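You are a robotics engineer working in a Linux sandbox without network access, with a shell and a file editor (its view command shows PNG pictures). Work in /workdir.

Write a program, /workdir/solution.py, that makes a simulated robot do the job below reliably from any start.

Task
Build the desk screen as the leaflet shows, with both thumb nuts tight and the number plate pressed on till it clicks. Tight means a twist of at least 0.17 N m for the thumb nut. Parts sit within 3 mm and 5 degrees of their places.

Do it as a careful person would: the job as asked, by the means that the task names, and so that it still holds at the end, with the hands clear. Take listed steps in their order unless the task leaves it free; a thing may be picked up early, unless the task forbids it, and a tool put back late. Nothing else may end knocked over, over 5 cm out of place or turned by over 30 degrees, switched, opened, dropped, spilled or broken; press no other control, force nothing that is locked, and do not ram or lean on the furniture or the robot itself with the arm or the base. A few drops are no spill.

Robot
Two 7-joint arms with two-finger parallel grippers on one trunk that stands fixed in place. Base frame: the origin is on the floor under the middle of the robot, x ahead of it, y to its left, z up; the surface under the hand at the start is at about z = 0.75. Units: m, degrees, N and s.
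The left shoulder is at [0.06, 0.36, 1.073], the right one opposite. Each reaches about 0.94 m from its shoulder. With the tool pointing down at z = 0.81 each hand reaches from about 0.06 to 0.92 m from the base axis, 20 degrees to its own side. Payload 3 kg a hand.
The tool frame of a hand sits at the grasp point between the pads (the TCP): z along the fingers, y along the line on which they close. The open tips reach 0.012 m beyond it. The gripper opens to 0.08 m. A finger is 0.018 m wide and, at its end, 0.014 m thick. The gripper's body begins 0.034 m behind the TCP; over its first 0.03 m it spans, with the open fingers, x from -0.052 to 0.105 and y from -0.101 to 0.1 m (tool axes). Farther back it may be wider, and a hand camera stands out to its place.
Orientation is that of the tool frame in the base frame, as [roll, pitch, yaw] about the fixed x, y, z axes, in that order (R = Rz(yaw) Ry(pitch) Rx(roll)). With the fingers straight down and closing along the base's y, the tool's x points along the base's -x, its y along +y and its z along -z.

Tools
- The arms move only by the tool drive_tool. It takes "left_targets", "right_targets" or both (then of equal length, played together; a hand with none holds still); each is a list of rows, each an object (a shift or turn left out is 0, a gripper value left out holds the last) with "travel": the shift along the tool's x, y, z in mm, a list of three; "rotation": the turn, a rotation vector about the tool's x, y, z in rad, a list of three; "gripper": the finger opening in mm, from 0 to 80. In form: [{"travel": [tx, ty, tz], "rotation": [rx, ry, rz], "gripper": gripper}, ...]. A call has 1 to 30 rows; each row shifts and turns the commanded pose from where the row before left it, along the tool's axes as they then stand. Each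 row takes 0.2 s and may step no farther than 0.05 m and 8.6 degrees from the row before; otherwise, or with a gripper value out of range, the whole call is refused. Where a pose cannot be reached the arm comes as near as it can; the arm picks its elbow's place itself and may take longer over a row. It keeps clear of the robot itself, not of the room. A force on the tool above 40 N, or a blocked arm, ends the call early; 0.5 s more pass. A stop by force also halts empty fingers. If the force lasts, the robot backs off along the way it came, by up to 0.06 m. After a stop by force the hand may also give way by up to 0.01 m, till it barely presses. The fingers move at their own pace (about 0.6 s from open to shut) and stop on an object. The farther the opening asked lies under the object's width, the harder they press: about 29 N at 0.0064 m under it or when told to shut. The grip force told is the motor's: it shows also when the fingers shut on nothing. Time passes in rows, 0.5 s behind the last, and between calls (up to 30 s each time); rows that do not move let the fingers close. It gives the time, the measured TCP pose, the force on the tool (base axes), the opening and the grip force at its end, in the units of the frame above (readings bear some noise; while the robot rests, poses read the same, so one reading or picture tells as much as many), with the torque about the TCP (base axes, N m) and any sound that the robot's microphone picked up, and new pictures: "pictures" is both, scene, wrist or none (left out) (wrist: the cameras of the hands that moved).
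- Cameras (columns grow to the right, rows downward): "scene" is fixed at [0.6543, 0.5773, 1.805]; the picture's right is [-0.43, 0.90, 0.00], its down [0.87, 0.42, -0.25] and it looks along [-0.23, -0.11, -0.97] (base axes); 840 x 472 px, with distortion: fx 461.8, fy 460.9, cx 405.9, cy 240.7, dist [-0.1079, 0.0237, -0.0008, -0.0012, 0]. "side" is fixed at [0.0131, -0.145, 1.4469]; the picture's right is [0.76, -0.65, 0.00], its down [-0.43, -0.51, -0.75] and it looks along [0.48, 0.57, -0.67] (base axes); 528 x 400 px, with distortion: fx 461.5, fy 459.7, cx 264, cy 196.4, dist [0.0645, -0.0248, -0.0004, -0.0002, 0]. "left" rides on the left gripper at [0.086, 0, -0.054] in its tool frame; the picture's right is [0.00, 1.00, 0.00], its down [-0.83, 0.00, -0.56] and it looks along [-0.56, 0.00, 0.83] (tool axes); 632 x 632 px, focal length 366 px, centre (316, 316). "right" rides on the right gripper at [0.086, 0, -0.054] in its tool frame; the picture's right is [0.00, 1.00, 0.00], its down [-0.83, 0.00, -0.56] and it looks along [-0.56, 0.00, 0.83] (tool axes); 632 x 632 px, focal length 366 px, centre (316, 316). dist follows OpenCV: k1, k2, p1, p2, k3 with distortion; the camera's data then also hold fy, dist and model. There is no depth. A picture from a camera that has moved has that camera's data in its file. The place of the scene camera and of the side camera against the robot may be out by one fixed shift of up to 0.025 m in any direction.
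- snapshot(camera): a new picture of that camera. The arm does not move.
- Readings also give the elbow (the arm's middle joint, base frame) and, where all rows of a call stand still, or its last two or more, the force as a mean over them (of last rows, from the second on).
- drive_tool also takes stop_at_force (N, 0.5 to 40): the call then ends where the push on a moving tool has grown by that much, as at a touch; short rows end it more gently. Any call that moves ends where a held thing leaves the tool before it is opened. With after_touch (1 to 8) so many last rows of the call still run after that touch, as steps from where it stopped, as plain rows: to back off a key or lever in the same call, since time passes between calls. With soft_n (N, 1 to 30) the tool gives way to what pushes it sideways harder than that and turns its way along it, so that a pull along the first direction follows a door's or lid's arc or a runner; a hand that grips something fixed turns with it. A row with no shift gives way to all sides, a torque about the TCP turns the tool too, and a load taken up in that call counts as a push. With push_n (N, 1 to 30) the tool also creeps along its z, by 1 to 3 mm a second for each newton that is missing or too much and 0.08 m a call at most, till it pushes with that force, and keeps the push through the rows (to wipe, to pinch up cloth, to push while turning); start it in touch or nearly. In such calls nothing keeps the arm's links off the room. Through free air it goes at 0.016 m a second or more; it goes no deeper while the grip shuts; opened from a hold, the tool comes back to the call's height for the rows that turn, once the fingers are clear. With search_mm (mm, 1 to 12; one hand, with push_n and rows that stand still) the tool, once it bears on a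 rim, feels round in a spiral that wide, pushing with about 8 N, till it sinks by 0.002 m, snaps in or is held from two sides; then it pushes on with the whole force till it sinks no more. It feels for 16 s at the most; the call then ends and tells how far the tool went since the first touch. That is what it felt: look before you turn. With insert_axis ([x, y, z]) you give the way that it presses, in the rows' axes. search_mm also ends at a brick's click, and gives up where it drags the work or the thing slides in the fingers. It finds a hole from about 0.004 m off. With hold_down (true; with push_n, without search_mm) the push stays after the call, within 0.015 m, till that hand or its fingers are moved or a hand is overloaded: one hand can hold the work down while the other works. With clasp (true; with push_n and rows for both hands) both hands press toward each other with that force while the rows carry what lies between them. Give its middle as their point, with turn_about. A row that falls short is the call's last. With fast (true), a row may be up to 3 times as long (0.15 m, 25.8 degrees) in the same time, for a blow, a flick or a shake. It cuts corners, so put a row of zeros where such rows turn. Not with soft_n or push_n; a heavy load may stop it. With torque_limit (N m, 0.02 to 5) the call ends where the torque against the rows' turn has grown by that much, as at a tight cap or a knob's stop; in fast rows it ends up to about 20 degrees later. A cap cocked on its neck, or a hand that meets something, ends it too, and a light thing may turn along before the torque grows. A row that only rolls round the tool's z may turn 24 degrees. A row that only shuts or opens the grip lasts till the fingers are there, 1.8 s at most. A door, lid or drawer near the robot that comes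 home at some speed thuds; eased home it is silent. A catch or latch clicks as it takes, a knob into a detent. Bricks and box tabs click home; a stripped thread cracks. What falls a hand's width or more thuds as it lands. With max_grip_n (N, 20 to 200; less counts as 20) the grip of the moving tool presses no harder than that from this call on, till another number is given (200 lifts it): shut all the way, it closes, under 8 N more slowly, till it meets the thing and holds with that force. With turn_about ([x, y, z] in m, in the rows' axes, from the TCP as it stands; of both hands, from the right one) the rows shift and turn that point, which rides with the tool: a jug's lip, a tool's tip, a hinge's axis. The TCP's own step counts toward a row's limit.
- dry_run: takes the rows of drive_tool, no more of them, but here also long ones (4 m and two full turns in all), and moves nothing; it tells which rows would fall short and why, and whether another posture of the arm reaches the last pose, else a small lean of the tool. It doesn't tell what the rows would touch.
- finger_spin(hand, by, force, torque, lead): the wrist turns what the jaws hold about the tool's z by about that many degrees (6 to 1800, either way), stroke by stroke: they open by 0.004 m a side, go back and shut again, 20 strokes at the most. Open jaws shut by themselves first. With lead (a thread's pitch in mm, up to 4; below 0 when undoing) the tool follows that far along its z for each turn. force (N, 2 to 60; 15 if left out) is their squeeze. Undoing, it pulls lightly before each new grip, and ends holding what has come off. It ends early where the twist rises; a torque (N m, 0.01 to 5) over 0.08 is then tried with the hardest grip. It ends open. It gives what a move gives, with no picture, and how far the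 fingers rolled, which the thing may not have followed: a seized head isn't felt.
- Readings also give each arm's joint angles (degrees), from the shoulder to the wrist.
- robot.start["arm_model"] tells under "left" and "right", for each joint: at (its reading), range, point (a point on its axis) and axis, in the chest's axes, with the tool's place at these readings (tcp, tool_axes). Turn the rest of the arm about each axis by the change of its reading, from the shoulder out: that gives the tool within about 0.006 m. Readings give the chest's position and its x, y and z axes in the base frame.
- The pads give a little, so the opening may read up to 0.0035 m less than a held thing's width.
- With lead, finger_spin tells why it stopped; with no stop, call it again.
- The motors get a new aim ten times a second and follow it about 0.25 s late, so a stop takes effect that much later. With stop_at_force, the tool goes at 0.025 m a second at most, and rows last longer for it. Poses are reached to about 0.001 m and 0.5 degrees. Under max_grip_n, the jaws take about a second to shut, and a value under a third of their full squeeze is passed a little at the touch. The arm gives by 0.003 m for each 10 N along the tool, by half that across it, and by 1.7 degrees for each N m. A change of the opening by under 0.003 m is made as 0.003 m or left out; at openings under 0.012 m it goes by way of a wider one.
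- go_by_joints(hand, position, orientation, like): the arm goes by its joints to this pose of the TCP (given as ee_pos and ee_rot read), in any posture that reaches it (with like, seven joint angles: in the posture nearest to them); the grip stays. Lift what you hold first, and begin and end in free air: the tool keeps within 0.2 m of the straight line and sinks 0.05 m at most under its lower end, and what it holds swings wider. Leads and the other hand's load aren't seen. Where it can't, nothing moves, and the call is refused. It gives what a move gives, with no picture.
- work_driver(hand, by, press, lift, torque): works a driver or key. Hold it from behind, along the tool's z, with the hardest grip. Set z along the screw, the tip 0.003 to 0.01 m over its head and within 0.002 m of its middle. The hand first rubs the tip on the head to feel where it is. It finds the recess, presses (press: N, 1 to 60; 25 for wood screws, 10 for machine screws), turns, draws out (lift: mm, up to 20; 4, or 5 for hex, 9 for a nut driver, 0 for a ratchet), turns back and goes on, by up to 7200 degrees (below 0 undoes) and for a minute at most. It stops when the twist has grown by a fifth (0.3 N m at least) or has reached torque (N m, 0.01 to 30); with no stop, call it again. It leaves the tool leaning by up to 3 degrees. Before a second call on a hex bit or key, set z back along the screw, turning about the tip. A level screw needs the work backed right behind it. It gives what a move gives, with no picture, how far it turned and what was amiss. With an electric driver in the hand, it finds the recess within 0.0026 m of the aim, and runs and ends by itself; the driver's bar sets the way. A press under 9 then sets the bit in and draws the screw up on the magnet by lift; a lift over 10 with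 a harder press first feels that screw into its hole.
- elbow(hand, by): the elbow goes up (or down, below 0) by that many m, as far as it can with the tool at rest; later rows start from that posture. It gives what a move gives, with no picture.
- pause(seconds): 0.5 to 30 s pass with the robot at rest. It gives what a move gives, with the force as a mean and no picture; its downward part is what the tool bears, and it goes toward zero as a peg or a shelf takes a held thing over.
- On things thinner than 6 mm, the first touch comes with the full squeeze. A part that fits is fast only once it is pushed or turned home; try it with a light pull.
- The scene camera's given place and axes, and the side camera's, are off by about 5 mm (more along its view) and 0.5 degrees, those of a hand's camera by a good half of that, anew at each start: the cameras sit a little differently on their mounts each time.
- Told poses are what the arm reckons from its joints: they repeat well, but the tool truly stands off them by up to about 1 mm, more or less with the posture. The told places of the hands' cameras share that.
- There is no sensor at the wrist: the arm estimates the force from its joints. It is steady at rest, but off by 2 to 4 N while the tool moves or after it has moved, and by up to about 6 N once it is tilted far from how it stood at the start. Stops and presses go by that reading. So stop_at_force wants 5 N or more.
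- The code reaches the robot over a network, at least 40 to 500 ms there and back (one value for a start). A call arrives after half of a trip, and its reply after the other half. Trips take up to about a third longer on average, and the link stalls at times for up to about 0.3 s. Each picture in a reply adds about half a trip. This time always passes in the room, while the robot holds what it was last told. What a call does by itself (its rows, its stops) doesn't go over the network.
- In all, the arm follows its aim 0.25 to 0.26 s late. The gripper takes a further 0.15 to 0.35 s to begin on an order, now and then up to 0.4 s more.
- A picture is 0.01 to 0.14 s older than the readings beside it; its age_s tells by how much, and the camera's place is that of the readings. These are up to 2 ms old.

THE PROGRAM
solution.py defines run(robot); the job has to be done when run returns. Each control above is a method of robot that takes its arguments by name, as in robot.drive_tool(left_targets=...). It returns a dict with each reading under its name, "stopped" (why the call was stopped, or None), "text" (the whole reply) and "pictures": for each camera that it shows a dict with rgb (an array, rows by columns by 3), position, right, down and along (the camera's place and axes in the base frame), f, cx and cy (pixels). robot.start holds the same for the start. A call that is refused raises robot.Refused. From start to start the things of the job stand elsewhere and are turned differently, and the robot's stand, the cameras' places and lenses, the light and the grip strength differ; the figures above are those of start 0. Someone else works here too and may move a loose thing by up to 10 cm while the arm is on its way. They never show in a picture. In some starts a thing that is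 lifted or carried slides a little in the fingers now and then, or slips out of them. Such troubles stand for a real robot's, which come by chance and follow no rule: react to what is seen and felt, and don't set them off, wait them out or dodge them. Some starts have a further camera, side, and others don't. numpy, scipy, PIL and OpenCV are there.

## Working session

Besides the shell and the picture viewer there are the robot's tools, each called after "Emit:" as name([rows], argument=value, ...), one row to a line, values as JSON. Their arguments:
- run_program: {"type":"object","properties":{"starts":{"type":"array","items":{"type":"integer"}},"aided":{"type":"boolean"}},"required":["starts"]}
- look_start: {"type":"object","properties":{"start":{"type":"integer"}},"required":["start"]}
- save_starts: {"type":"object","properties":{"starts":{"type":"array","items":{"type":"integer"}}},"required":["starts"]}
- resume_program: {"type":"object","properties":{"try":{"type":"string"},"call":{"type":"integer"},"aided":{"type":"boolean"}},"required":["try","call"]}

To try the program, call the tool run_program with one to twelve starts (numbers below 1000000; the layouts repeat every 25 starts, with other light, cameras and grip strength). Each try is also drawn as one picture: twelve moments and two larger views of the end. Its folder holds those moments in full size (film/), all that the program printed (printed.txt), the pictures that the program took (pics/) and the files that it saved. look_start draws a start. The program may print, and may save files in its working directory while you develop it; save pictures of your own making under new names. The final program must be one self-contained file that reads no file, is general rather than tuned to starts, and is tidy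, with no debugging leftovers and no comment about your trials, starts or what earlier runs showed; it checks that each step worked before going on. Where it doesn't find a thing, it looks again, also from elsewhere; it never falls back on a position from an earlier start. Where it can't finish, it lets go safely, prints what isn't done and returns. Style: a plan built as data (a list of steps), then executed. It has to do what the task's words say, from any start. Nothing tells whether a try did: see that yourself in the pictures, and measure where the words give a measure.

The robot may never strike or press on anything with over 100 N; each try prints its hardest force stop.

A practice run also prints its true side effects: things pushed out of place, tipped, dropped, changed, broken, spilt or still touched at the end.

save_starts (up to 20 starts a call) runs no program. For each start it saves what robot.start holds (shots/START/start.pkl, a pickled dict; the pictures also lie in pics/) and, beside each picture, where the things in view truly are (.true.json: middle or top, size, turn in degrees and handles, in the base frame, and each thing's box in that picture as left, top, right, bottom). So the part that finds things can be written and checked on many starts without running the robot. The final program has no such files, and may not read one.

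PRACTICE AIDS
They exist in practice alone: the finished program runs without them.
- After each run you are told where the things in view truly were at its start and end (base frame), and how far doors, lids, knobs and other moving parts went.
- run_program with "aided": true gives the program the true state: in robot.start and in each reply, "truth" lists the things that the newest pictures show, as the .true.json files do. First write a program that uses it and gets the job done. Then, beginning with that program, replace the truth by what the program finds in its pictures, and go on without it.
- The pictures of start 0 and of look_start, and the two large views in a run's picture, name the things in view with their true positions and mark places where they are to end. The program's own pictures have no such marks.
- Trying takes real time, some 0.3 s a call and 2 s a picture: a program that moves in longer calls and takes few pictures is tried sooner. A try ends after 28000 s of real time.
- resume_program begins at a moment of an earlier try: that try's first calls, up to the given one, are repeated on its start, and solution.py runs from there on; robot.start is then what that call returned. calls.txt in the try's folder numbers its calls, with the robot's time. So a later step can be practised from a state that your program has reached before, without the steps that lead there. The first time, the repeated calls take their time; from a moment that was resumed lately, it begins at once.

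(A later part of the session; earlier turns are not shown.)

```bash
cd /workdir && cat src/f_cell* 
```

```text
# ---------------------------------------------------------------- the table and what is on it

class Cell:
    """The robot and what it knows of the table."""

    SURE = 0.45

    def __init__(self, robot):
        self.robot, self.reading = robot, robot.start
        self.parts = new_kit()
        self.arms = {hand: Arm(self, hand) for hand in HANDS}
        self.foot = self.parts['foot']
        self.boards = [self.parts['fittings board'], self.parts['panel stand']]
        self.middle, self.sounds, self.retries = np.zeros(3), [], 0

    def note(self, reply):
        self.reading = reply
        if reply.get('heard'):
            self.sounds.append(reply['heard'])
        return reply

    def known(self):
        return [p for p in self.parts.values() if p.pose is not None]

    def standing(self):
        return [p for p in self.known() if not p.holder]

    def like(self, shape):
        return [p for p in self.parts.values() if p.shape is shape]

    def carried_by(self, base):
        """The parts that go along when a board or the foot is moved."""
        if base is self.foot:
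            return [p for p in self.standing() if p.fitted]
        return [p for p in self.parts.values() if p.board == base.name and not (p.holder or p.fitted or p.strayed)]

    def base_of(self, part):
        return self.foot if part.fitted else self.parts.get(part.board, part)

    def ground(self, point):
        """The height of the board or the table under a point."""
        spot = vec(*point[:2], TABLE + BOARD_TOP / 2)[None]
        return TABLE + BOARD_TOP * any(board.shape.contains(board.pose.inv(spot))[0] for board in self.boards)

    def outside(self, points):
        """How far each point lies outside the area between the shoulders, the boards and the foot."""
        corners = [p[:2] for arm in self.arms.values() for p in (arm.shoulder, arm.parking.p)]
        for base in (self.foot, *self.boards):
            if base.pose is not None:
                corners += list(base.pose(list(itertools.product(*base.shape.boxes[0])))[:, :2])
        sides = ConvexHull(corners).equations
        return (points[:, :2] @ sides[:, :2].T + sides[:, 2]).max(1)

    def make_way(self, mover):
        """Parks the other arm."""
        for arm in self.arms.values():
            if arm is not mover and np.linalg.norm(arm.aim.p - arm.parking.p) > 30:
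                arm.park()

    def nearest_arm(self, point):
        return min(self.arms.values(), key=lambda arm: np.linalg.norm(point[:2] - arm.shoulder[:2]))

    def calibrated_arm(self, point):
        """The arm with a measured camera that reaches a point best."""
        reach = lambda arm: arm.ease(Pose((*point[:2], TABLE + 240), pointing(arm.bearing(point))))
        return max((arm for arm in self.arms.values() if arm.calibrated), key=lambda arm: min(reach(arm), 20) - 0.01 * np.linalg.norm(arm.aim.p - point))

    def overview(self, point, arm=None, yaw=0.0):
        """A picture of the table round a point, from well above."""
        arm = arm or self.nearest_arm(point)
        yaw += arm.bearing(point)
        choices = []
        for pitch, back in ((20, 120), (10, 160), (0, 200), (0, 260), (-10, 320), (20, 40), (30, 0)):
            R = pointing(yaw, pitch)
            camera = vec(*point[:2], TABLE + 410) - turn(EZ, yaw) @ vec(back, 0, 0)
            choices.append(Pose(camera - R @ CAMERA.p, R))
        return arm.look(max(choices, key=lambda tool: min(arm.ease(tool), 25)), None if arm.held else 80)

    def in_sight(self, arm, tool, part, spots):
        """The share of a part's edges round the least visible of those spots that the camera would see."""
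        trial = copy.copy(arm.last_view)
        trial.opening, trial.shift = arm.opening if arm.held else 80, Pose()
        trial.tools = {arm.hand: tool, arm.other.hand: arm.other.aim}
        shown = Outline(trial, part, self.known()).points
        near = lambda points, spot: (np.linalg.norm(points - spot, axis=1) < 30).sum()
        return min(near(shown, spot) / near(part.shape.points, spot) for spot in spots)

    def vantage(self, arm, yaws, part, spots):
        """A tool pose, if possible with one of those headings, from which the camera sees spots on a part from near by."""
        middle, half = part.pose(np.mean(spots, 0)), np.linalg.norm(spots[0] - spots[-1]) / 2
        stances = [*itertools.product((25, 65, 110, 160), (0, 45, -45, 80, -80), yaws, [0]),
                   *itertools.product((65, 160, 230, 300), [0], arm.bearing(middle) + vec(0, 30, -30, 60, -60), (0, -20))]
        best = None
        for back, side, yaw, pitch in stances:
            cost = 0.3 * (back + abs(side)) + 40 * (yaw not in yaws) + abs(pitch) / 4
            if best and cost > best[0]:
                continue
            R, camera = pointing(yaw, pitch), vec(-back - 0.7 * half, side, max(130, 0.6 * back) + 0.6 * half)
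            tool = Pose(middle + turn(EZ, yaw) @ camera - R @ CAMERA.p, R)
            while arm.room(tool, None if arm.held else 80) < arm.MARGIN + 2 and cost < 200:
                tool, cost = tool.raised(10), cost + 3
            cost += 300 * max(0.0, 0.55 - self.in_sight(arm, tool, part, spots))
            cost += 10 * max(0.0, 12 - arm.ease(tool)) + 2 * max(0.0, arm.overhang(tool) - (0 if arm.held else 50))
            if best is None or cost < best[0]:
                best = cost, tool
        return best[1]

    def lookout(self, arm, part, spots):
        """A tool pose from which an arm's camera sees spots on a part in the other hand from the side, or None."""
        pose = part.holder.aim @ part.pose
        choices = []
        for yaw, distance, dip in itertools.product(range(0, 360, 12), (280, 340, 410), (20, 35)):
            R = pointing(yaw, dip - 51)
            tool = Pose(pose(np.mean(spots, 0)) - distance * turn(EZ, yaw) @ turn(EY, dip) @ EX - R @ CAMERA.p, R)
            askew = abs(wrap(yaw - pose.yaw - 90, 180))
            cost = 0.2 * distance + 0.025 * askew ** 2 + 0.2 * max(0, abs(arm.swing(tool)) - 60)
            choices.append((cost + 5 * max(0.0, 40 - arm.ease(tool)) + max(0.0, self.outside(tool.p[None])[0]), tool))
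        best = None
        for cost, tool in sorted(choices, key=lambda choice: choice[0]):
            if best and cost > best[0]:
                break
            holder = part.holder
            aside = np.cross(unit((holder.aim.p - holder.shoulder) * (1, 1, 0)), tool.p - holder.aim.p)[2] * arm.side
            if aside > 60 and arm.ease(tool) > 5 and arm.room(tool, 80) > 55:
                cost += 300 * max(0.0, 0.5 - self.in_sight(arm, tool, part, spots))
                if best is None or cost < best[0]:
                    best = cost, tool

    def as_one(self, base):
        """A base with all that it carries as a single part, and the other things."""
        members = [base, *self.carried_by(base)]
        group = Group([(p.shape, base.pose.inv @ p.pose) for p in members])
        return Part(base.name, group, pose=base.pose, floor=base.floor), [p for p in self.known() if p not in members]

    def orient(self, view):
        """Corrects where a picture was taken from by the screen as it stands; tells whether that is still in its place."""
        screen, others = self.as_one(self.foot)
        screen.lean = 0.2
        mark = locate([view], screen, others, (5, 5, 3, 0, 0, 0.7))
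        view.shift = self.foot.pose @ screen.pose.inv
        return mark > self.SURE and np.linalg.norm(screen.pose.p - self.foot.pose.p) < 6

    def lay_out(self, board, pose):
        """Puts a board's parts where they belong on it."""
        board.pose = pose
        for part in self.carried_by(board):
            part.pose, part.floor = pose @ part.home, TABLE + part.home.p[2]

    def weigh_board(self, view, board, guess):
        """Fits a board near a guess and tells how well the picture shows it with its parts."""
        self.lay_out(board, guess)
        whole, others = self.as_one(board)
        for span in ((14, 14, 0, 0, 0, 4), (3, 3, 0, 0, 0, 1)):
            slide([view], whole, others, span)
        refine([view], [whole], others, (3, 2))
        self.lay_out(board, whole.pose)
        marks = [support([view], board, self.known())] * 2
        for part in self.carried_by(board):
            slide([view], part, self.known(), (2.5, 2.5, 0, 0, 0, 0))
            marks.append(support([view], part, self.known()))
        return np.mean(marks)

    def identify_board(self, view, around, boards):
        """Finds which of the boards, if any, a picture shows near a point."""
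        places = wooden_boards([view], around - 320, around + 320)
        places = [p for p in places if np.linalg.norm(p[:2] - around) < 160][:1]
        before = self.state()
        best = 0.6, before
        for (x, y, yaw), board, flip in itertools.product(places, boards, (0, 180)):
            if board.pose is not None and abs(wrap(yaw + flip - board.pose.yaw)) > 90:
                continue
            mark = self.weigh_board(view, board, flat(x, y, TABLE, yaw + flip))
            if mark > best[0]:
                best = mark, self.state()
            self.restore(before)
        self.restore(best[1])
        return best[1] is not before

    def state(self):
        return {part: (part.pose, part.floor) for part in self.parts.values()}

    @staticmethod
    def restore(state):
        for part, (pose, floor) in state.items():
            part.pose, part.floor = pose, floor

    def identify(self, view, part, floors, around, radius, expected=()):
        """Searches a picture for a part where it may be expected, and upright at one of those heights near a point."""
        trial, others = copy.copy(part), [p for p in self.known() if p is not part]
        if part is self.foot and self.carried_by(part):
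            trial, others = self.as_one(part)
        guesses = [pose for floor in floors for pose in likely_places(view, part.shape, floor, around, radius)]
        guesses = [pose for pose in guesses if abs(self.ground(pose.p) - pose.p[2]) < 1]
        best = self.SURE + (0 if part is self.foot else 0.2 - 0.03 * self.retries), None, None
        for guess in (*expected, *guesses):
            trial.pose, trial.floor = guess, guess.p[2]
            mark = locate([view], trial, others, (5, 4, 0, 0, 0, 1.5)) + 0.15 * (guess in expected)
            rivals = [p for p in others if (p.shape is part.shape if guess in expected else p not in self.boards)]
            if mark > best[0] and all(gap(part.shape, trial.pose, p.shape, p.pose) > 0.5 for p in rivals):
                best = mark, trial.pose, trial.floor
        if best[1] is not None:
            self.move_to(part, best[1])
            part.floor = best[2]
        return best[1] is not None

    def move_to(self, base, pose):
        """Takes note that a thing stands elsewhere, with all that it carries."""
        if base is self.foot and base.pose is not None:
            pose = pose @ flat(0, 0, 0, 180 * (abs(wrap(pose.yaw - base.pose.yaw)) > 90))
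            for part in self.carried_by(base):
                part.pose = pose @ base.pose.inv @ part.pose
        base.pose = pose

    def fixed_views(self, reply):
        return [View(picture) for name, picture in reply['pictures'].items() if name not in HANDS]

    def survey(self):
        """Finds both boards and the foot."""
        views = self.fixed_views(self.reading)
        for arm in self.arms.values():
            views.append(arm.view())
            calibrate_by_pads(views[-1])
        for arm in self.arms.values():
            arm.glide(arm.between(arm.aim, arm.aim.raised(max(0, TABLE + 340 - arm.aim.p[2]))))
        for sweep in ([], [(520, 600), (520, -300)], [(650, 150), (400, 150), (520, -650)]):
            if sweep:
                self.make_way(None)
                views = self.fixed_views(self.robot.snapshot(camera='scene')) + [self.overview(vec(*p)) for p in sweep]
            for x, y, _ in wooden_boards(views, vec(150, -950), vec(1150, 1150))[:3]:
                missing, spot = [b for b in self.boards if b.pose is None], vec(x, y)
                if missing and all(np.linalg.norm(b.pose.p[:2] - spot) > 180 for b in self.boards if b not in missing):
                    self.identify_board(self.overview(spot), spot, missing)
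            if all(board.pose is not None for board in self.boards):
                break
        else:
            raise Trouble('the boards with the parts are not to be seen')
        self.middle = (self.boards[0].pose.p + self.boards[1].pose.p) / 2
        outward = unit(np.cross(self.boards[1].pose.p - self.middle, EZ))
        for out, yaw in ((0, 0), (120, 0), (-80, 30), (50, -40)):
            spot = self.middle + out * outward
            if self.identify(self.overview(spot, yaw=yaw), self.foot, [TABLE], spot, 200):
                return
        raise Trouble('the foot is not to be seen')

    def calibrate(self, arm):
        """Measures how the camera sits on the hand, from the finger pads and a board seen from three sides."""
        if arm.calibrated:
            return
        board = min(self.boards, key=lambda b: np.linalg.norm(b.pose.p - arm.shoulder))
        parts, views = [board, *self.carried_by(board)], []
        for swing, back in ((-55, 60), (0, 110), (55, 60)):
            choices = []
            for more in (0, 50, 100, 150):
                R = pointing(arm.bearing(board.pose.p) + swing, 10)
                camera = board.pose.p + back * unit(R[:, 0] * (1, 1, 0)) + 320 * EZ
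                camera += more * unit((arm.shoulder - camera) * (1, 1, 0))
                choices.append(Pose(camera - R @ CAMERA.p, R))
            views.append(arm.look(max(choices, key=lambda tool: min(arm.ease(tool), 20)), 80))
        pads = Part('pads', pad_outline(arm.opening), pose=Pose(), holder=arm)
        mount = arm.mount
        for part in parts:
            slide(views, part, self.known(), (3, 3, 0, 0, 0, 0.7))
        refine(views, [*parts, pads], self.known(), (4, 3, 2, 1.5), calibrate=arm)
        arm.calibrated = min(support([view], board, self.known()) for view in views) > self.SURE
        if not arm.calibrated:
            arm.mount, board.strayed = mount, True
            raise Trouble(f'the {board.name} is not where it was')

    def search(self, part):
        """Looks round for a thing that may not be where it was; what has slipped may have fallen into its place."""
        base, around = self.base_of(part), part.pose.p
        for yaw in (0, 40, -40):
            view = self.overview(base.pose.p if part.fitted else around, yaw=yaw + 15 * (self.retries - 1))
            if base is self.foot:
                found = self.identify(view, base, [TABLE], base.pose.p, 150, [flat(*base.pose.p[:2], TABLE, base.pose.yaw)])
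            else:
                found = base in self.boards and self.identify_board(view, base.pose.p[:2], [base])
                if part not in self.boards:
                    home = flat(*base.pose.p[:2], TABLE, base.pose.yaw) @ part.home
                    seats = [self.foot.pose @ place for place in part.places if part.shape is not NUT]
                    seats = [seat for seat in seats if np.linalg.norm((seat.p - around)[:2]) < 25]
                    found = self.identify(view, part, [TABLE + BOARD_TOP, TABLE], around, 150, [home, *seats])
                    part.fitted = found and part.shape is not PLATE and any(part.floor == seat.p[2] for seat in seats)
            if found:
                part.strayed = False
                return
        raise Trouble(f'the {part.name} is not to be seen')

    def measure(self, view, part, span=(4, 4, 0, 0, 0, 1.5), sure=SURE):
        """Measures a part that should be about where it was."""
        was, best = part.pose, (-1.0, None)
        upright = flat(*was.p[:2], part.floor, was.yaw)
        for start in (was, *(upright @ flat(0, 0, z, yaw) for z, yaw in ((0, 0), (1, 1.5), (1, -1.5), (-1, 0)))):
            part.pose = start
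            best = max(best, (locate([view], part, self.known(), span), part.pose), key=lambda found: found[0])
            if best[0] > 0.6:
                break
        part.pose = best[1]
        if best[0] < sure - 0.03 * self.retries:
            part.pose, part.strayed = was, True
            raise Trouble(f'the {part.name} is not where it was')

    def check(self, view, part):
        """Makes sure that a part has not been moved since it was measured."""
        was = part.pose
        mark = locate([view], part, self.known(), (2, 2, 0, 0, 0, 0.5), axes=(1,))
        shift, part.pose = part.pose.step_from(was), was
        if mark < 0.42 - 0.05 * self.retries or abs(shift[1]) > 3:
            part.strayed = True
            raise Trouble(f'the {part.name} is not where it was')

    def study(self, arm, yaws, sights):
        """Measures parts from near by; after trouble, from other sides. sights: parts with the spots that matter."""
        yaws = [yaw + (0, 0, 25, -25, 50, -50)[self.retries % 6] for yaw in yaws]
        for part, spots in sights:
            self.measure(arm.look(self.vantage(arm, yaws, part, spots), None if arm.held else 80), part)
```

```bash
cd /workdir && cat src/g_places* src/i_plan*
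```

```text
# ---------------------------------------------------------------- where the parts belong, and how to reach there

@lru_cache(maxsize=None)
def grips_of(part):
    """Ways to hold a part, as poses of the tool in the part's frame, each with how much it is disliked."""
    if part.shape is NUT:
        return [(flat(0, 0, part.grasp, yaw) @ DOWN, 0) for yaw in range(0, 360, 15)]
    ways, posts = [(0, 0, 0)], []
    if part.shape in PANELS:
        ways = itertools.product((0, -8, 8), (0, -15, 15, -30, 30), [0])
        posts = [flat(0, 0, 0, flip) @ SOCKET for flip in (0, 180)]
    if part.shape is FOOT:
        ways += [(10, 0, 0), (20, 0, 0), (0, 0, 14)]
    grips = []
    for (pitch, along, up), yaw in itertools.product(ways, (0, 180)):
        height = max(part.grasp + up + 0.15 * abs(pitch), part.height - 28 + max(pitch, -1.9 * pitch))
        grip = Pose((along, 0, height), pointing(yaw, pitch))
        if all(gap(hand_shape(part.width + 14), part.place @ grip, POST, post) > 4 for post in posts):
            grips.append((grip, abs(pitch) + 0.6 * abs(along) + 3 * up))
    return grips


@dataclass
class Transfer:
    """An arm and a grip that take a part to a place on the foot."""
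    arm: Arm
    grip: Pose
    place: Pose
    ease: float
    merit: float


def transfers(cell, part, places, foot=None):
    """All ways to take a part to one of the places, those farthest from the arms' limits first."""
    holds = [(part.holder, (part.pose.inv, 0))] if part.holder else itertools.product(cell.arms.values(), grips_of(part))
    found = []
    for arm, (grip, dislike) in holds:
        take = arm.aim if part.holder else part.pose @ grip
        first = min(arm.ease(take), arm.ease(take.raised(50)), 45)
        for place in places:
            put = (foot or cell.foot.pose) @ place @ grip
            ease = min(first, arm.ease(put), arm.ease(put.raised(part.entry + 40))) if first > -60 else first
            awkward = sum(max(0, abs(arm.swing(tool)) - 80) for tool in (take, put))
            found.append(Transfer(arm, grip, place, ease, ease - dislike - 0.2 * awkward))
    return sorted(found, key=lambda transfer: -transfer.merit)


def open_places(cell, part, foot=None):
    """The places that are left for a part; of two like parts, each gets the one that suits both best."""
    places, twins = part.places, [p for p in cell.like(part.shape) if p is not part]
    if not twins:
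        return places
    if twins[0].fitted:
        return [max(places, key=lambda place: np.linalg.norm(cell.foot.pose(place.p) - twins[0].pose.p))]
    merits = [[transfers(cell, p, [place], foot)[0].merit for place in places] for p in (part, twins[0])]
    return [places[max((0, 1), key=lambda i: min(merits[0][i], merits[1][1 - i]))]]


def cramp(part, transfer, foot):
    """How many mm of room the hand or the arm lacks at the pick, beside a screen built on a foot at that pose."""
    arm, tool = transfer.arm, part.pose @ transfer.grip
    room = min(gap(hand_shape(part.width + 14), tool, SCREEN, foot), SCREEN.distance(foot.inv(arm.limb(tool))) - arm.GIRTH)
    return max(0.0, 18 - room) + 6 * np.clip(6 - room, 0, 6)


def best_transfer(cell, part):
    """The best transfer that leaves the hand room at both ends."""
    ways = transfers(cell, part, open_places(cell, part))
    if part.holder:
        return ways[0]
    ways = [way for way in ways if way.ease > -8]
    for way in sorted(ways, key=lambda way: 3 * cramp(part, way, cell.foot.pose) - way.merit):
        room = lambda pose: way.arm.room(pose @ way.grip, part.width + 14, ignore=[part, way.arm.other])
        if room(part.pose) > 1.2 and room(cell.foot.pose @ way.place) > 3.5:
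            return way
    part.strayed = True
    raise Trouble(f'neither hand can get at the {part.name}')


def guides_of(cell, part, place):
    """The parts that lead a part to its place, each with the spot on it that does so."""
    if part.shape is POST:
        return [(cell.foot, vec(*place.p[:2], BEAM_TOP))]
    if part.shape is PLATE:
        return [(nut, nut.height * EZ) for nut in cell.like(NUT)]
    posts = sorted(cell.like(POST), key=lambda post: np.linalg.norm(post.pose.p - cell.foot.pose(place.p)))
    spot = vec(GROOVE_X, 0, POST_TOP) if part.shape in PANELS else vec(STUD_X, 0, STUD_TOP)
    return [(post, spot) for post in (posts[:1] if part.shape is NUT else posts)]


def seat_of(cell, part, place):
    """Where a part has to go, by how its guides really stand."""
    nominal = cell.foot.pose @ place
    points = np.array([guide.pose(spot) for guide, spot in guides_of(cell, part, place)])
    run = points[-1] - points[0]
    askew = wrap(np.degrees(np.arctan2(run[1], run[0])) - nominal.yaw, 180) if len(points) > 1 else 0
    return flat(*points.mean(0)[:2], nominal.p[2], nominal.yaw + askew)


def foot_is_clear(cell, pose, margin):
    return all(gap(FOOT, pose, board.shape, board.pose) > margin for board in cell.boards)


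def foot_can_go(cell, arm, grip, goal):
    """Whether an arm can carry the foot, with what stands on it, to goal without touching anything."""
    foot, before = cell.foot, cell.state()
    take = foot.pose @ grip
    for tool in (take, *arm.between(take, goal @ grip, 20)):
        cell.move_to(foot, tool @ grip.inv)
        clear = foot_is_clear(cell, foot.pose, 3) and arm.room(tool, foot.width + 14, ignore=[foot, arm.other]) > 5
        if not clear:
            break
    cell.restore(before)
    return clear


def foot_transfer(cell, goal):
    """The best way to carry the foot to goal, or None."""
    ways = []
    for arm, (grip, dislike) in itertools.product(cell.arms.values(), grips_of(cell.foot)):
        take, put = cell.foot.pose @ grip, goal @ grip
        ease = min(arm.ease(take), arm.ease(put), 45)
        if ease > 5 and abs(arm.swing(put) - arm.swing(take)) < 90:
            ways.append(Transfer(arm, grip, goal, ease, ease - dislike))
    ways.sort(key=lambda way: -way.merit)
    return next((way for way in ways if foot_can_go(cell, way.arm, way.grip, goal)), None)


def shortfall(cell, part, place, foot, ease):
    """With the foot at that pose: how many mm of that ease, or of room, the best transfer of a part lacks."""
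    least = np.inf
    for way in transfers(cell, part, [place], foot):
        if least > max(ease - way.ease, 0):
            least = min(least, max(ease - way.ease, cramp(part, way, foot)))
    return least


def best_foot_shift(cell):
    """The least shift of the foot that leaves the arms reach and room for all parts; None if it is best left."""
    foot, reluctance = cell.foot.pose, 40 + 25 * len(cell.carried_by(cell.foot))
    if not foot_transfer(cell, foot):
        return None
    parts = [p for p in cell.parts.values() if p.place is not None and not p.fitted and p is cell.like(p.shape)[0]]
    wanted = {p: min(22.0, max(arm.ease(p.pose @ grip) for arm in cell.arms.values() for grip, _ in grips_of(p)[:2]))
              for p in parts}
    corners = list(itertools.product(*FOOT.boxes[0]))
    moves = []
    for x, y, yaw in itertools.product(range(-120, 121, 15), range(-120, 121, 15), range(-60, 61, 6)):
        far = np.hypot(x, y)
        cost = reluctance * (far + abs(yaw) > 0) + far + 1.5 * abs(yaw) + 60 * (far > 46 or abs(yaw) > 26)
        moves.append((cost, flat(foot.p[0] + x, foot.p[1] + y, TABLE, foot.yaw + yaw)))
    best = np.inf, None
    for cost, pose in sorted(moves, key=lambda move: move[0]):
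        if cost >= best[0]:
            break
        if cost and (cell.outside(pose(corners)).max() > 8 or not foot_is_clear(cell, pose, 25)):
            continue
        worst = 0.0
        for part in parts:
            lacks = [shortfall(cell, part, place, pose, wanted[part]) for place in part.places]
            worst = max(worst, max(lacks) if len(cell.like(part.shape)) > 1 else min(lacks))
            if cost + 8 * worst >= best[0]:
                break
        else:
            transfer = foot_transfer(cell, pose) if cost else None
            if transfer or not cost:
                best = cost + 8 * worst, transfer
    return best[1]


# ---------------------------------------------------------------- the plan

@dataclass(frozen=True)
class Step:
    what: str
    job: object
    part: str = None
    attempts: int = 6


PLAN = [
    Step('find the kit', find_kit, attempts=2),
    Step('bring the foot within reach', shift_foot, 'foot'),
    Step('stand the first post in its socket', stand_post, 'first post'),
    Step('stand the second post in its socket', stand_post, 'second post'),
    Step('leave the hands room beside the screen', shift_foot, 'foot'),
    Step('slide the pin board into the grooves', slot_in, 'pin board'),
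    Step('slide the joining rail onto the pin board', slot_in, 'joining rail'),
    Step('slide the frosted pane into the joining rail', slot_in, 'frosted pane'),
    Step('lay the top rail over the studs', slot_in, 'top rail'),
    Step('screw the first thumb nut tight', screw_on, 'first thumb nut'),
    Step('screw the second thumb nut tight', screw_on, 'second thumb nut'),
    Step('press the number plate on till it clicks', press_on, 'number plate'),
    Step('take the hands clear', clear_hands, attempts=2),
]


def back_off(cell):
    """Brings both hands clear of the work."""
    for arm in cell.arms.values():
        arm.reckon_anew()
        if not arm.held and arm.opening < arm.gape - 3:
            arm.grip(arm.gape)
        arm.rise()


def carry_out(cell, step):
    """Does a step; after trouble it backs off, looks for what has strayed and tries again."""
    for cell.retries in range(step.attempts):
        try:
            if cell.retries:
                back_off(cell)
                for part in [p for p in cell.standing() if p.strayed]:
                    cell.search(part)
            step.job(cell, cell.parts.get(step.part))
            return True
        except (Trouble, cell.robot.Refused) as trouble:
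            print(f'While trying to {step.what}: {trouble}')
    return False


def give_up(cell):
    """Sets down what is held and takes the hands away, as far as that can be done."""
    moves = [partial(back_off, cell), *(partial(put_back, arm) for arm in cell.arms.values() if arm.held),
             partial(cell.make_way, None)]
    for move in moves:
        with suppress(Trouble, cell.robot.Refused):
            move()


def run(robot):
    cell = Cell(robot)
    for index, step in enumerate(PLAN):
        if not carry_out(cell, step):
            give_up(cell)
            print('Not done:', '; '.join(left.what for left in PLAN[index:-1]) or step.what)
            return
    print('The desk screen is built.')
```

```bash
cd /workdir && cat src/h_jobs*
```

```text
# ---------------------------------------------------------------- taking and placing

NUDGES = ((0, 0), (0, 0), (1.2, 0), (-1.2, 0), (0, 1.0), (0, -1.0))
TIGHT = 0.28        # N m on a thumb nut, well over the 0.17 that it must have


def fit_grip(cell, view, part, starts, span):
    """The best fit of a held part from those starts (along, down, pitch): its mark and pose. Staying put is favoured."""
    was, found = part.pose, []
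    for along, down, pitch in starts:
        part.pose = was.stepped(vec(along, 0, -down, 0, pitch, 0), was.inv.p)
        mark = locate([view], part, cell.known(), span, axes=())
        found.append((mark - 0.12 * any((along, down, pitch)), part.pose))
    part.pose = was
    return max(found, key=lambda fit: fit[0])


def measure_grip(cell, view, part):
    """Measures how a held part sits between the pads, searching widely if it has slid; tells whether it was seen."""
    span = 4, 0, 4, 0, 2, 0
    mark, pose = fit_grip(cell, view, part, itertools.product([0], range(0, 25, 6), [0]), span)
    if mark < 0.45:
        mark, pose = fit_grip(cell, view, part, itertools.product((-7, 0, 7), range(0, 25, 6), range(-16, 17, 4)), span)
    if mark > 0.3:
        part.pose = pose
    return mark > 0.3


def slid_by(cell, view, part):
    """How much lower than believed a held part hangs in the fingers."""
    _, pose = fit_grip(cell, view, part, itertools.product([0], range(0, 25, 4), [0]), (1.5, 0, 2, 0, 0, 0))
    return -pose.step_from(part.pose, pivot_of(part))[2]


def has_slid(cell, view, nut):
    """Whether a held nut sits otherwise than it was taken."""
    was = nut.pose
    slide([view], nut, cell.known(), (0, 0, 6, 0, 0, 0))
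    mark, moved = support([view], nut, cell.known(), ()), np.linalg.norm(nut.pose.p - was.p)
    print('[dbg] nut slid', round(mark, 2), nut.pose.p - was.p)
    nut.pose = was
    return mark < 0.2 or moved > 1.5 + 0.3 * cell.retries


def watch(cell, arm):
    """A picture of the screen by the other hand, with its place corrected by what it shows."""
    view = arm.other.look()
    if not cell.orient(view):
        cell.foot.strayed = True
        raise Trouble('the screen is not where it was')
    return view


def pick(cell, arm, part, grip):
    """Measures a part and closes the fingers on it."""
    yaw, above = heading(part.pose @ grip), part.height - part.grasp + 32
    if part.shape in (POST, NUT):
        cell.study(arm, [yaw], [(part, [min(part.height, POST_TOP) * EZ])])
    else:
        cell.study(arm, [yaw - 90, yaw + 90], [(part, part.ends(part.height))])
    cell.check(arm.look((part.pose @ grip).raised(above), part.width + 14), part)
    tool = part.pose @ grip
    arm.settle(tool.raised(above), np.zeros((1, 3)), 0.5)
    part.strayed = True
    if arm.feel(tool, 8):
        raise Trouble(f'the hand met something over the {part.name}')
    arm.grip(0)
    if not -4 < arm.opening - part.width < 2:
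        raise Trouble(f'the {part.name} is not in the fingers')
    part.origin, part.pose = part.pose, Pose(arm.pose.inv(tool.p) * (1, 0, 1)) @ grip.inv
    part.holder, part.strayed, arm.held = arm, False, part


def take(cell, part):
    """Chooses an arm and a place for a part, measures that place and picks the part up."""
    transfer = best_transfer(cell, part)
    arm, place = transfer.arm, transfer.place
    cell.calibrate(arm)
    sights = [(guide, [spot]) for guide, spot in guides_of(cell, part, place)]
    cell.study(arm, [heading(cell.foot.pose @ place @ transfer.grip)], sights)
    if not part.holder:
        pick(cell, arm, part, transfer.grip)
        lift(cell, arm)
    return arm, place


def lift(cell, arm):
    """Lifts the held part a little; if it slides in the fingers, it is set down again to be taken anew."""
    part, low = arm.held, arm.aim
    arm.feel(low.raised(25), 15, picture=True)
    drop = slid_by(cell, arm.view(), part)
    print('[dbg] lift', part.name, round(drop, 1))
    if drop > 4.5 + cell.retries:
        arm.feel(low.raised(min(drop, 25) - 3))
        let_go(arm)
        part.pose, part.strayed = part.origin, True
        raise Trouble(f'the {part.name} slid in the fingers')
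    arm.glide(arm.between(arm.aim, low.raised(45)))


def let_go(arm):
    """Opens the fingers and draws the hand up and off."""
    part = arm.part_with()
    arm.grip(part.width + 14)
    arm.glide(arm.between(arm.aim, arm.aim.raised(part.height - part.grasp + 35), 20))


def put_back(arm):
    """Sets the held part down where it was taken from."""
    part = arm.held
    tool = part.origin @ part.pose.inv
    arm.travel(tool.raised(45))
    arm.settle(tool.raised(24), part.pose(part.ends(0)), 0.5)
    arm.feel(tool.raised(-3))
    let_go(arm)
    part.pose, part.strayed = part.origin, True


def regauge(cell, arm, watched):
    """Measures the grip by the watching hand's camera or by the hand's own, which shows of a panel only its height."""
    part = arm.held
    view = watch(cell, arm) if watched else arm.look()
    if watched or part.shape not in PANELS:
        return measure_grip(cell, view, part)
    drop = slid_by(cell, view, part)
    part.pose = part.pose @ Pose(-drop * (drop > 3) * EZ)
    return True


def hover(cell, arm, place, watched):
    """Holds the part over its guides and measures how it sits, and a post's socket too."""
    part = arm.held
    arm.travel(seat_of(cell, part, place).raised(part.entry + (14 if watched else 26)) @ part.pose.inv)
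    seen = watched and part.shape not in PANELS and regauge(cell, arm, False)
    seen = regauge(cell, arm, watched) or seen
    if not seen and cell.retries < 2:
        raise Trouble(f'the {part.name} is not to be seen in the fingers')
    if part.shape is POST:
        cell.measure(arm.last_view, cell.foot, (2, 2, 0, 0, 0, 0.5))


def post_lookout(cell, arm, place):
    """Brings the held part high over its seat and the other hand to where it can watch; tells whether it can."""
    part = arm.held
    arm.travel(seat_of(cell, part, place).raised(part.entry + 40) @ part.pose.inv)
    lookout = cell.lookout(arm.other, part, part.ends(0))
    if lookout:
        arm.other.glide(arm.other.route(lookout), opening=80)
        regauge(cell, arm, True)
    return bool(lookout)


def enter(cell, arm, tool, watched):
    """Feels the held part into its guides; tells whether it went in, and did not catch with one end and tip."""
    part, held = arm.held, arm.held.pose
    arm.settle(tool.raised(part.entry + 4), held(part.ends(0)), 0.5)
    if arm.feel(tool.raised(max(part.entry - 5, 3))):
        return False
    if part.shape is not POST:
        regauge(cell, arm, watched)
    return abs(part.pose.step_from(held)[4]) < 0.6 + 0.2 * cell.retries


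def lower(cell, arm, place, watched=False):
    """Lowers the held part into its guides until it rests on its seat."""
    part = arm.held
    for nudge in NUDGES:
        hover(cell, arm, place, watched)
        seat = seat_of(cell, part, place)
        tool = seat @ flat(*nudge, 0) @ part.pose.inv
        proud = lambda: (arm.pose @ part.pose).p[2] - seat.p[2]
        if enter(cell, arm, tool, watched):
            if not arm.feel(tool.raised(-4)) or proud() > 1.5:
                regauge(cell, arm, watched)
            if proud() < 4:
                return seat
        arm.feel(tool.raised(part.entry + 14), 15)
    raise Trouble(f'the {part.name} does not go in')


def leave_fitted(arm, seat):
    part = arm.held
    part.fitted, part.floor = True, seat.p[2]
    let_go(arm)
    part.pose = seat


def check_height(cell, arm, part, watched):
    """Makes sure, by a picture from the side, that a part stands on its seat."""
    if not watched:
        across = [cell.foot.pose.yaw + 90, cell.foot.pose.yaw - 90]
        arm.travel(cell.vantage(arm, across, part, part.ends(part.height)), opening=80)
    view, seat = watch(cell, arm if watched else arm.other), part.pose
    slide([view], part, cell.known(), (0, 1.5, 2, 0, 0, 0))
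    mark = support([view], part, cell.known(), (2,))
    print('[dbg] height', part.name, round(mark, 2), part.pose.step_from(seat))
    part.pose = seat
    if mark < 0.3 - 0.04 * cell.retries:
        raise Trouble(f'the {part.name} is not to be seen in its place')


# ---------------------------------------------------------------- the steps

def find_kit(cell, _):
    cell.survey()


def shift_foot(cell, foot):
    """Shifts the foot a little if the arms would lack reach or room."""
    shift = best_foot_shift(cell)
    if shift is None:
        return
    arm = shift.arm
    cell.calibrate(arm)
    pick(cell, arm, foot, shift.grip)
    start, end = arm.aim, shift.place @ foot.pose.inv
    try:
        arm.glide([*arm.between(start, start.raised(10), 3), *arm.between(start.raised(10), end.raised(10), 8)])
    finally:
        if arm.held:
            arm.feel(arm.aim.raised(start.p[2] - arm.aim.p[2]), 15)
            let_go(arm)
        left_at, foot.pose = foot.pose, foot.origin
        cell.move_to(foot, flat(*left_at.p[:2], TABLE, left_at.yaw))
    cell.search(foot)


def stand_post(cell, post):
    if not post.fitted:
        arm, place = take(cell, post)
        leave_fitted(arm, lower(cell, arm, place))
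    arm = cell.calibrated_arm(post.pose.p)
    cell.study(arm, [heading(arm.aim)], [(post, [POST_TOP * EZ])])


def slot_in(cell, part):
    arm, watched = cell.calibrated_arm(cell.foot.pose.p), False
    if not part.fitted:
        arm, place = take(cell, part)
        watched = post_lookout(cell, arm, place)
        leave_fitted(arm, lower(cell, arm, place, watched))
    check_height(cell, arm, part, watched)


def take_level(cell, nut):
    """Takes a nut; one that has strayed may lie aslant, so it is first set down flat in its place on the board."""
    arm, place = take(cell, nut)
    home = cell.base_of(nut).pose(nut.home.p)
    if np.linalg.norm(nut.origin.p - home) < 6:
        return arm, place
    nut.origin = flat(*home, arm.bearing(home) - heading(nut.pose.inv))
    put_back(arm)
    nut.floor, nut.strayed = TABLE + BOARD_TOP, False
    return take(cell, nut)


def thread_takes(arm):
    """Gives the held nut three quarters of a turn; if that does not draw it down, it is turned back."""
    before = arm.pose.p[2]
    arm.twist(270, push_n=4)
    print('[dbg] nut sank', before - arm.pose.p[2])
    if before - arm.pose.p[2] > 0.15:
        return True
    arm.twist(-270, push_n=2)
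    return False


def start_nut(cell, nut):
    """Sets a nut on its stud and starts the thread without letting go."""
    arm, place = take_level(cell, nut)
    place = wound_back(cell, arm, place)
    for nudge in NUDGES:
        view = arm.look(seat_of(cell, nut, place).raised(30) @ nut.pose.inv)
        if has_slid(cell, view, nut):
            break
        cell.measure(view, guides_of(cell, nut, place)[0][0], (2, 2, 0, 0, 0, 0.5), sure=0.33)
        seat = seat_of(cell, nut, place)
        tool = seat @ flat(*nudge, 0) @ nut.pose.inv
        arm.settle(tool.raised(nut.entry + 5), nut.pose.p[None], 0.4)
        arm.feel(tool, 5)
        print('[dbg] nut height', arm.pose.p[2] - tool.p[2])
        if 3 < arm.pose.p[2] - tool.p[2] < nut.entry + 0.2 + 0.1 * cell.retries and thread_takes(arm):
            arm.part_with()
            nut.pose, nut.floor, nut.fitted = seat, seat.p[2], True
            return arm
        arm.feel(tool.raised(30), 15)
    put_back(arm)
    raise Trouble(f'the {nut.name} has to be taken anew')


def wound_back(cell, arm, place):
    """A nut's place, turned so that the wrist has most of its range ahead of it."""
    seat = cell.foot.pose @ place
    return place @ flat(0, 0, 0, arm.bearing(seat.p) + 140 - 45 * arm.side - heading(seat @ arm.held.pose.inv))


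def reach_nut(cell, nut):
    """Brings open fingers round a nut that is on its stud."""
    arm = cell.calibrated_arm(nut.pose.p)
    yaw = arm.bearing(nut.pose.p)
    post = min(cell.like(POST), key=lambda p: np.linalg.norm(p.pose.p - nut.pose.p))
    cell.study(arm, [yaw], [(post, [POST_TOP * EZ])])
    tool = Pose((*post.pose((STUD_X, 0, STUD_TOP))[:2], nut.floor + nut.grasp + 2), pointing(yaw))
    arm.travel(tool.raised(40), opening=nut.width + 14)
    if arm.feel(tool, 8):
        raise Trouble(f'the hand met something over the {nut.name}')
    return arm


def screw_on(cell, nut):
    arm = reach_nut(cell, nut) if nut.fitted else start_nut(cell, nut)
    for spin, turns in enumerate((2, 2, 2.5, 1, 1, 1)):
        reply = cell.note(cell.robot.finger_spin(hand=arm.hand, by=360 * turns, force=15, torque=TIGHT, lead=1.0))
        arm.reckon_anew()
        if reply['stopped'] or spin >= 2:
            arm.grip(0)
            if arm.opening < nut.width - 5:
                nut.pose, nut.floor, nut.fitted, nut.strayed = flat(*nut.pose.p[:2], TABLE), TABLE, False, True
                raise Trouble(f'the {nut.name} came off its stud')
            resisted = 'torque' in (arm.twist(24, 1.5, torque_limit=TIGHT + 0.04) or '')
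            arm.grip(nut.width + 14)
            if resisted:
                break
    else:
        raise Trouble(f'the {nut.name} does not get tight')
    arm.glide(arm.between(arm.aim, arm.aim.raised(35), 20))
    cell.study(arm, [heading(arm.aim)], [(nut, [nut.height * EZ])])
    print('[dbg] nut', nut.pose.p)


def press_on(cell, plate):
    arm, watched = cell.calibrated_arm(cell.foot.pose.p), False
    if not plate.fitted:
        arm, place = take(cell, plate)
        watched = post_lookout(cell, arm, place)
        cell.sounds.clear()
        seat = lower(cell, arm, place, watched)
        for push in (24, 28, 30):
            arm.call([{}] * 14, push_n=push)
            if cell.sounds:
                break
        else:
            raise Trouble(f'the {plate.name} does not click')
        arm.call([{}] * 8, push_n=2)
        leave_fitted(arm, seat)
    check_height(cell, arm, plate, watched)


def clear_hands(cell, _):
    cell.make_way(None)
```

```bash
cd /workdir && sed -n 105,150p runs/023_start16/log.txt | cut -c1-260; cat dev/mk.sh; ls dev; ls runs/023_start16 runs/023_start16/film
```

```text
[ 269.2 #77] locate pin board HELD [32] q0.21 moved [-1.22  0.    1.14  0.   -0.62  0.  ] [ 0.39  0.   99.  ] y180.00 t179.38
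[ 272.9 #79] locate foot  [33] q0.81 moved [ 0.3  -0.52 -1.15 -0.06 -0.12  0.15] [556.93  60.75 749.08] y110.53 t0.13
[ 272.9 #79] locate pin board HELD [33] q0.88 moved [-0.02  0.    0.21 -0.    0.1   0.  ] [ 1.12  0.   74.74] y-180.00 t179.97
[ 272.9 #79] locate pin board HELD [33] q0.40 moved [ 0.    0.   -0.97  0.    0.15  0.  ] [ 1.16  0.   81.92] y-180.00 t179.98
[ 272.9 #79] locate pin board HELD [33] q0.43 moved [-0.1   0.    4.47  0.   -0.09  0.  ] [ 0.91  0.   82.49] y180.00 t179.78
[ 272.9 #79] locate pin board HELD [33] q0.20 moved [-0.02  0.   -0.94  0.    0.13  0.  ] [ 1.15  0.   93.89] y-180.00 t180.00
[ 272.9 #79] locate pin board HELD [33] q0.22 moved [-0.    0.   -2.27  0.    0.15  0.  ] [  1.16   0.   101.22] y-180.00 t179.98
[ 275.8 #80] settle [-0.14 -0.05  0.25 -0.    0.    0.41]
[ 278.1 #81] feel False miss [ 0.51 -0.19  0.33 -0.03 -0.01  0.03] F [-0.5  0.1 -0.5] T [-0.09, -0.14, 0.15] q [ 41   8 -10 115   2  57 -40]
[ 278.9 #82] locate foot  [34] q0.85 moved [ 0.35 -0.35 -0.89  0.03 -0.08  0.09] [556.75  60.74 749.34] y110.47 t0.09
[ 278.9 #82] locate pin board HELD [34] q0.88 moved [ 0.02 -0.   -0.39 -0.    0.03  0.  ] [ 1.13  0.   75.13] y180.00 t180.00
[ 278.9 #82] locate pin board HELD [34] q0.87 moved [-0.   -0.    5.42 -0.   -0.04  0.  ] [ 1.06  0.   75.32] y180.00 t179.93
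[ 278.9 #82] locate pin board HELD [34] q0.43 moved [ 0.01 -0.    3.81 -0.   -0.05  0.  ] [ 1.03  0.   82.93] y180.00 t179.92
[ 278.9 #82] locate pin board HELD [34] q0.22 moved [ 0.05 -0.   -1.12 -0.    0.1   0.  ] [ 1.22  0.   93.86] y-180.00 t179.93
[ 278.9 #82] locate pin board HELD [34] q0.21 moved [-0.07 -0.    2.13  0.   -0.14  0.  ] [ 0.95  0.   96.61] y180.00 t179.83
[ 288.1 #83] TEXT stopped in row 21 (left hand): the force on the tool changed by as much as was asked; the commanded pose now lies on the row's line, as far along as the tool got ('l', array([556.9,  60. , 864.2]), array([ 0.2, -0.6,  0.9]))
[ 288.1 #83] feel True miss [ 0.41 -0.69  5.23 -0.12 -0.05  0.03] F [ 0.2 -0.6  0.9] T [-0.16, 0.09, 0.14] q [ 42  23 -11 121   7  36 -43]
[ 288.1 #83] LOWERED pin board [ 0.95  0.15  0.84  0.   -0.1   0.03] [ 0.2 -0.6  0.9]
[ 289.4 #84] grip 26 26.0 0.1 [ 0.4 -0.4  0.9]
[ 292.3 #86] locate foot  [35] q0.77 moved [ 0.36 -0.53 -0.37 -0.23 -0.12 -0.1 ] [556.91  60.81 749.86] y110.28 t0.26
[dbg] height pin board 0.81 [0. 0. 0. 0. 0. 0.]
[ 292.3 #86] STEP slide the pin board into the grooves True 0
[ 292.3 #86] TRANSFER joining rail left 45 place [  0.    0.  132.5] grip [30.  0. 15.] 0
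[ 303.8 #88] locate second post  [36] q0.82 moved [ 0.04 -0.45 -0.33 -0.24 -0.1  -1.14] [609.46 -78.68 762.15] y110.56 t0.26
[ 308.4 #89] locate first post  [37] q0.70 moved [ 0.24  0.63  0.51  0.2   0.02 -0.19] [502.99 202.52 762.4 ] y-69.14 t0.17
[ 313.2 #90] locate joining rail  [38] q0.74 moved [-0.14 -0.4  -0.2   0.01 -0.   -0.  ] [509.65 314.29 771.77] y10.44 t0.00
[ 320.8 #91] locate joining rail  [39] q0.96 moved [-0.42  0.24  0.65 -0.   -0.    0.01] [509.2  314.45 772.41] y10.45 t0.00
[ 322.9 #92] settle [0.54 0.07 0.23]
[ 326.0 #93] TEXT the left forearm leant on something, up to 23 N
[ 326.0 #93] feel False miss [ 1.44  1.07  2.83 -0.14 -0.33 -0.24] F [1.  1.1 1.4] T [-0.19, 0.06, 0.23] q [ 22  23 -15 139  18  19   2]
[ 327.4 #94] TEXT the left forearm leant on something, up to 23 N
[ 327.4 #94] grip 0 12.4 36.9 [1.1 0.9 1.6]
[ 330.1 #95] TEXT the left forearm leant on something, up to 22 N ('l', array([539.7, 320.6, 812.1]), array([ 1.2,  0.1, -0.4]))
[ 330.1 #95] feel False miss [ 0.54  0.87  0.33  0.21 -0.06 -0.24] F [ 1.2  0.1 -0.4] T [-0.13, 0.1, -0.08] q [ 24  19 -18 140  15  22   4]
[ 330.1 #95] locate joining rail HELD [40] q0.82 moved [-0.   -0.02  0.58 -0.02 -0.32  0.05] [31.78 -0.05 17.62] y179.95 t179.68
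[ 330.1 #95] locate joining rail HELD [40] q0.78 moved [ 0.    0.06  3.98 -0.02 -1.25 -0.01] [31.48  0.07 18.73] y-179.99 t178.75
[ 330.1 #95] locate joining rail HELD [40] q0.61 moved [-0.   -0.13  4.71  0.03 -0.47 -0.02] [31.7  -0.12 21.57] y-179.98 t179.53
[ 330.1 #95] locate joining rail HELD [40] q0.41 moved [ 0.09 -0.27  2.26 -0.01  1.47 -0.19] [32.49 -0.16 26.94] y-179.81 t178.53
[ 330.1 #95] locate joining rail HELD [40] q0.55 moved [-2.32 -0.44 -0.41 -0.1  -0.08 -0.07] [34.15 -0.45 34.48] y-179.93 t179.87
[ 330.1 #95] locate joining rail HELD [40] q0.61 moved [-7.77 -0.05 -2.74 -0.02 -2.88 -0.31] [37.55  0.15 42.7 ] y-179.69 t177.12
[ 330.1 #95] locate joining rail HELD [40] q0.52 moved [-5.68 -0.12  1.97 -0.03 -1.39 -0.13] [36.58 -0.05 40.95] y-179.87 t178.61
[dbg] lift joining rail -0.6
[ 345.6 #99] locate foot  [41] q0.72 moved [ 0.38  0.27 -0.09 -0.05 -0.07 -0.06] [556.15  60.55 750.14] y110.32 t0.09
[ 345.6 #99] locate joining rail HELD [41] q0.81 moved [-0.4   0.    0.66 -0.    0.24 -0.  ] [32.35  0.   17.23] y-180.00 t179.76
[ 345.6 #99] locate joining rail HELD [41] q0.65 moved [-0.15  0.    4.81 -0.    0.85 -0.  ] [32.31  0.   18.74] y-180.00 t179.15
[ 345.6 #99] locate joining rail HELD [41] q0.16 moved [-0.57  0.   -4.41 -0.   -1.98 -0.  ] [31.24  0.   35.54] y-180.00 t178.02
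#!/bin/bash
# mk.sh [final | extra dev files]
cd /workdir
if [ "$1" = final ]; then cat src/*.py > solution.py; else cat src/*.py dev/hooks.py "$@" > solution.py; fi
python3 -m py_compile solution.py && wc -l solution.py
base.py
crop.py
e1.py
e10.py
e2.py
e3.py
e4.py
e5.py
e6.py
e7.py
e8.py
e9.py
ed.py
f1.py
f2.py
f3.py
fake.py
fing.pkl
fing.py
fk.sh
hooks.py
lg.sh
m.png
m2.png
m3.png
meas.py
meas0.pkl
meas0_cam.pkl
mk.sh
mos.py
ov
plan.py
res.sh
rp.py
src_v1
src_v2
src_v3
summ.py
t2.py
t3.py
t5.py
t6.py
t7.py
t_vis.py
x1.py
x2.py
x3.py
runs/023_start16:
calls.txt
film
film.png
log.txt
pics
printed.txt
solution.py
v001.pkl
v001.png
v002.pkl
v002.png
v003.pkl
v003.png
v004.pkl
v004.png
v005.pkl
v005.png
v006.pkl
v006.png
v007.pkl
v007.png
v008.pkl
v008.png
v009.pkl
v009.png
v010.pkl
v010.png
v011.pkl
v011.png
v012.pkl
v012.png
v013.pkl
v013.png
v014.pkl
v014.png
v015.pkl
v015.png
v016.pkl
v016.png
v017.pkl
v017.png
v018.pkl
v018.png
v019.pkl
v019.png
v020.pkl
v020.png
v021.pkl
v021.png
v022.pkl
v022.png
v023.pkl
v023.png
v024.pkl
v024.png
v025.pkl
v025.png
v026.pkl
v026.png
v027.pkl
v027.png
v028.pkl
v028.png
v029.pkl
v029.png
v030.pkl
v030.png
v031.pkl
v031.png
v032.pkl
v032.png
v033.pkl
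v033.png
v034.pkl
v034.png
v035.pkl
v035.png
v036.pkl
v036.png
v037.pkl
v037.png
v038.pkl
v038.png
v039.pkl
v039.png
v040.pkl
v040.png
v041.pkl
v041.png
v042.pkl
v042.png
v043.pkl
v043.png
v044.pkl
v044.png
v045.pkl
v045.png
v046.pkl
v046.png
v047.pkl
v047.png
v048.pkl
v048.png
v049.pkl
v049.png
v050.pkl
v050.png
v051.pkl
v051.png
v052.pkl
v052.png
v053.pkl
v053.png
v054.pkl
v054.png
v055.pkl
v055.png
v056.pkl
v056.png
v057.pkl
v057.png
v058.pkl
v058.png
v059.pkl
v059.png
v060.pkl
v060.png
v061.pkl
v061.png
v062.pkl
v062.png
v063.pkl
v063.png
v064.pkl
v064.png
v065.pkl
v065.png
v066.pkl
v066.png
v067.pkl
v067.png
v068.pkl
v068.png
v069.pkl
v069.png
v070.pkl
v070.png
v071.pkl
v071.png
v072.pkl
v072.png
v073.pkl
v073.png
v074.pkl
v074.png
v075.pkl
v075.png
v076.pkl
v076.png
v077.pkl
v077.png
v078.pkl
v078.png
v079.pkl
v079.png
v080.pkl
v080.png
v081.pkl
v081.png
v082.pkl
v082.png
v083.pkl
v083.png
v084.pkl
v084.png
v085.pkl
v085.png
v086.pkl
v086.png
v087.pkl
v087.png

runs/023_start16/film:
00_0s.png
01_34s.png
02_74s.png
03_105s.png
04_163s.png
05_207s.png
06_304s.png
07_379s.png
08_532s.png
09_751s.png
10_1012s.png
11_1069s.png
```

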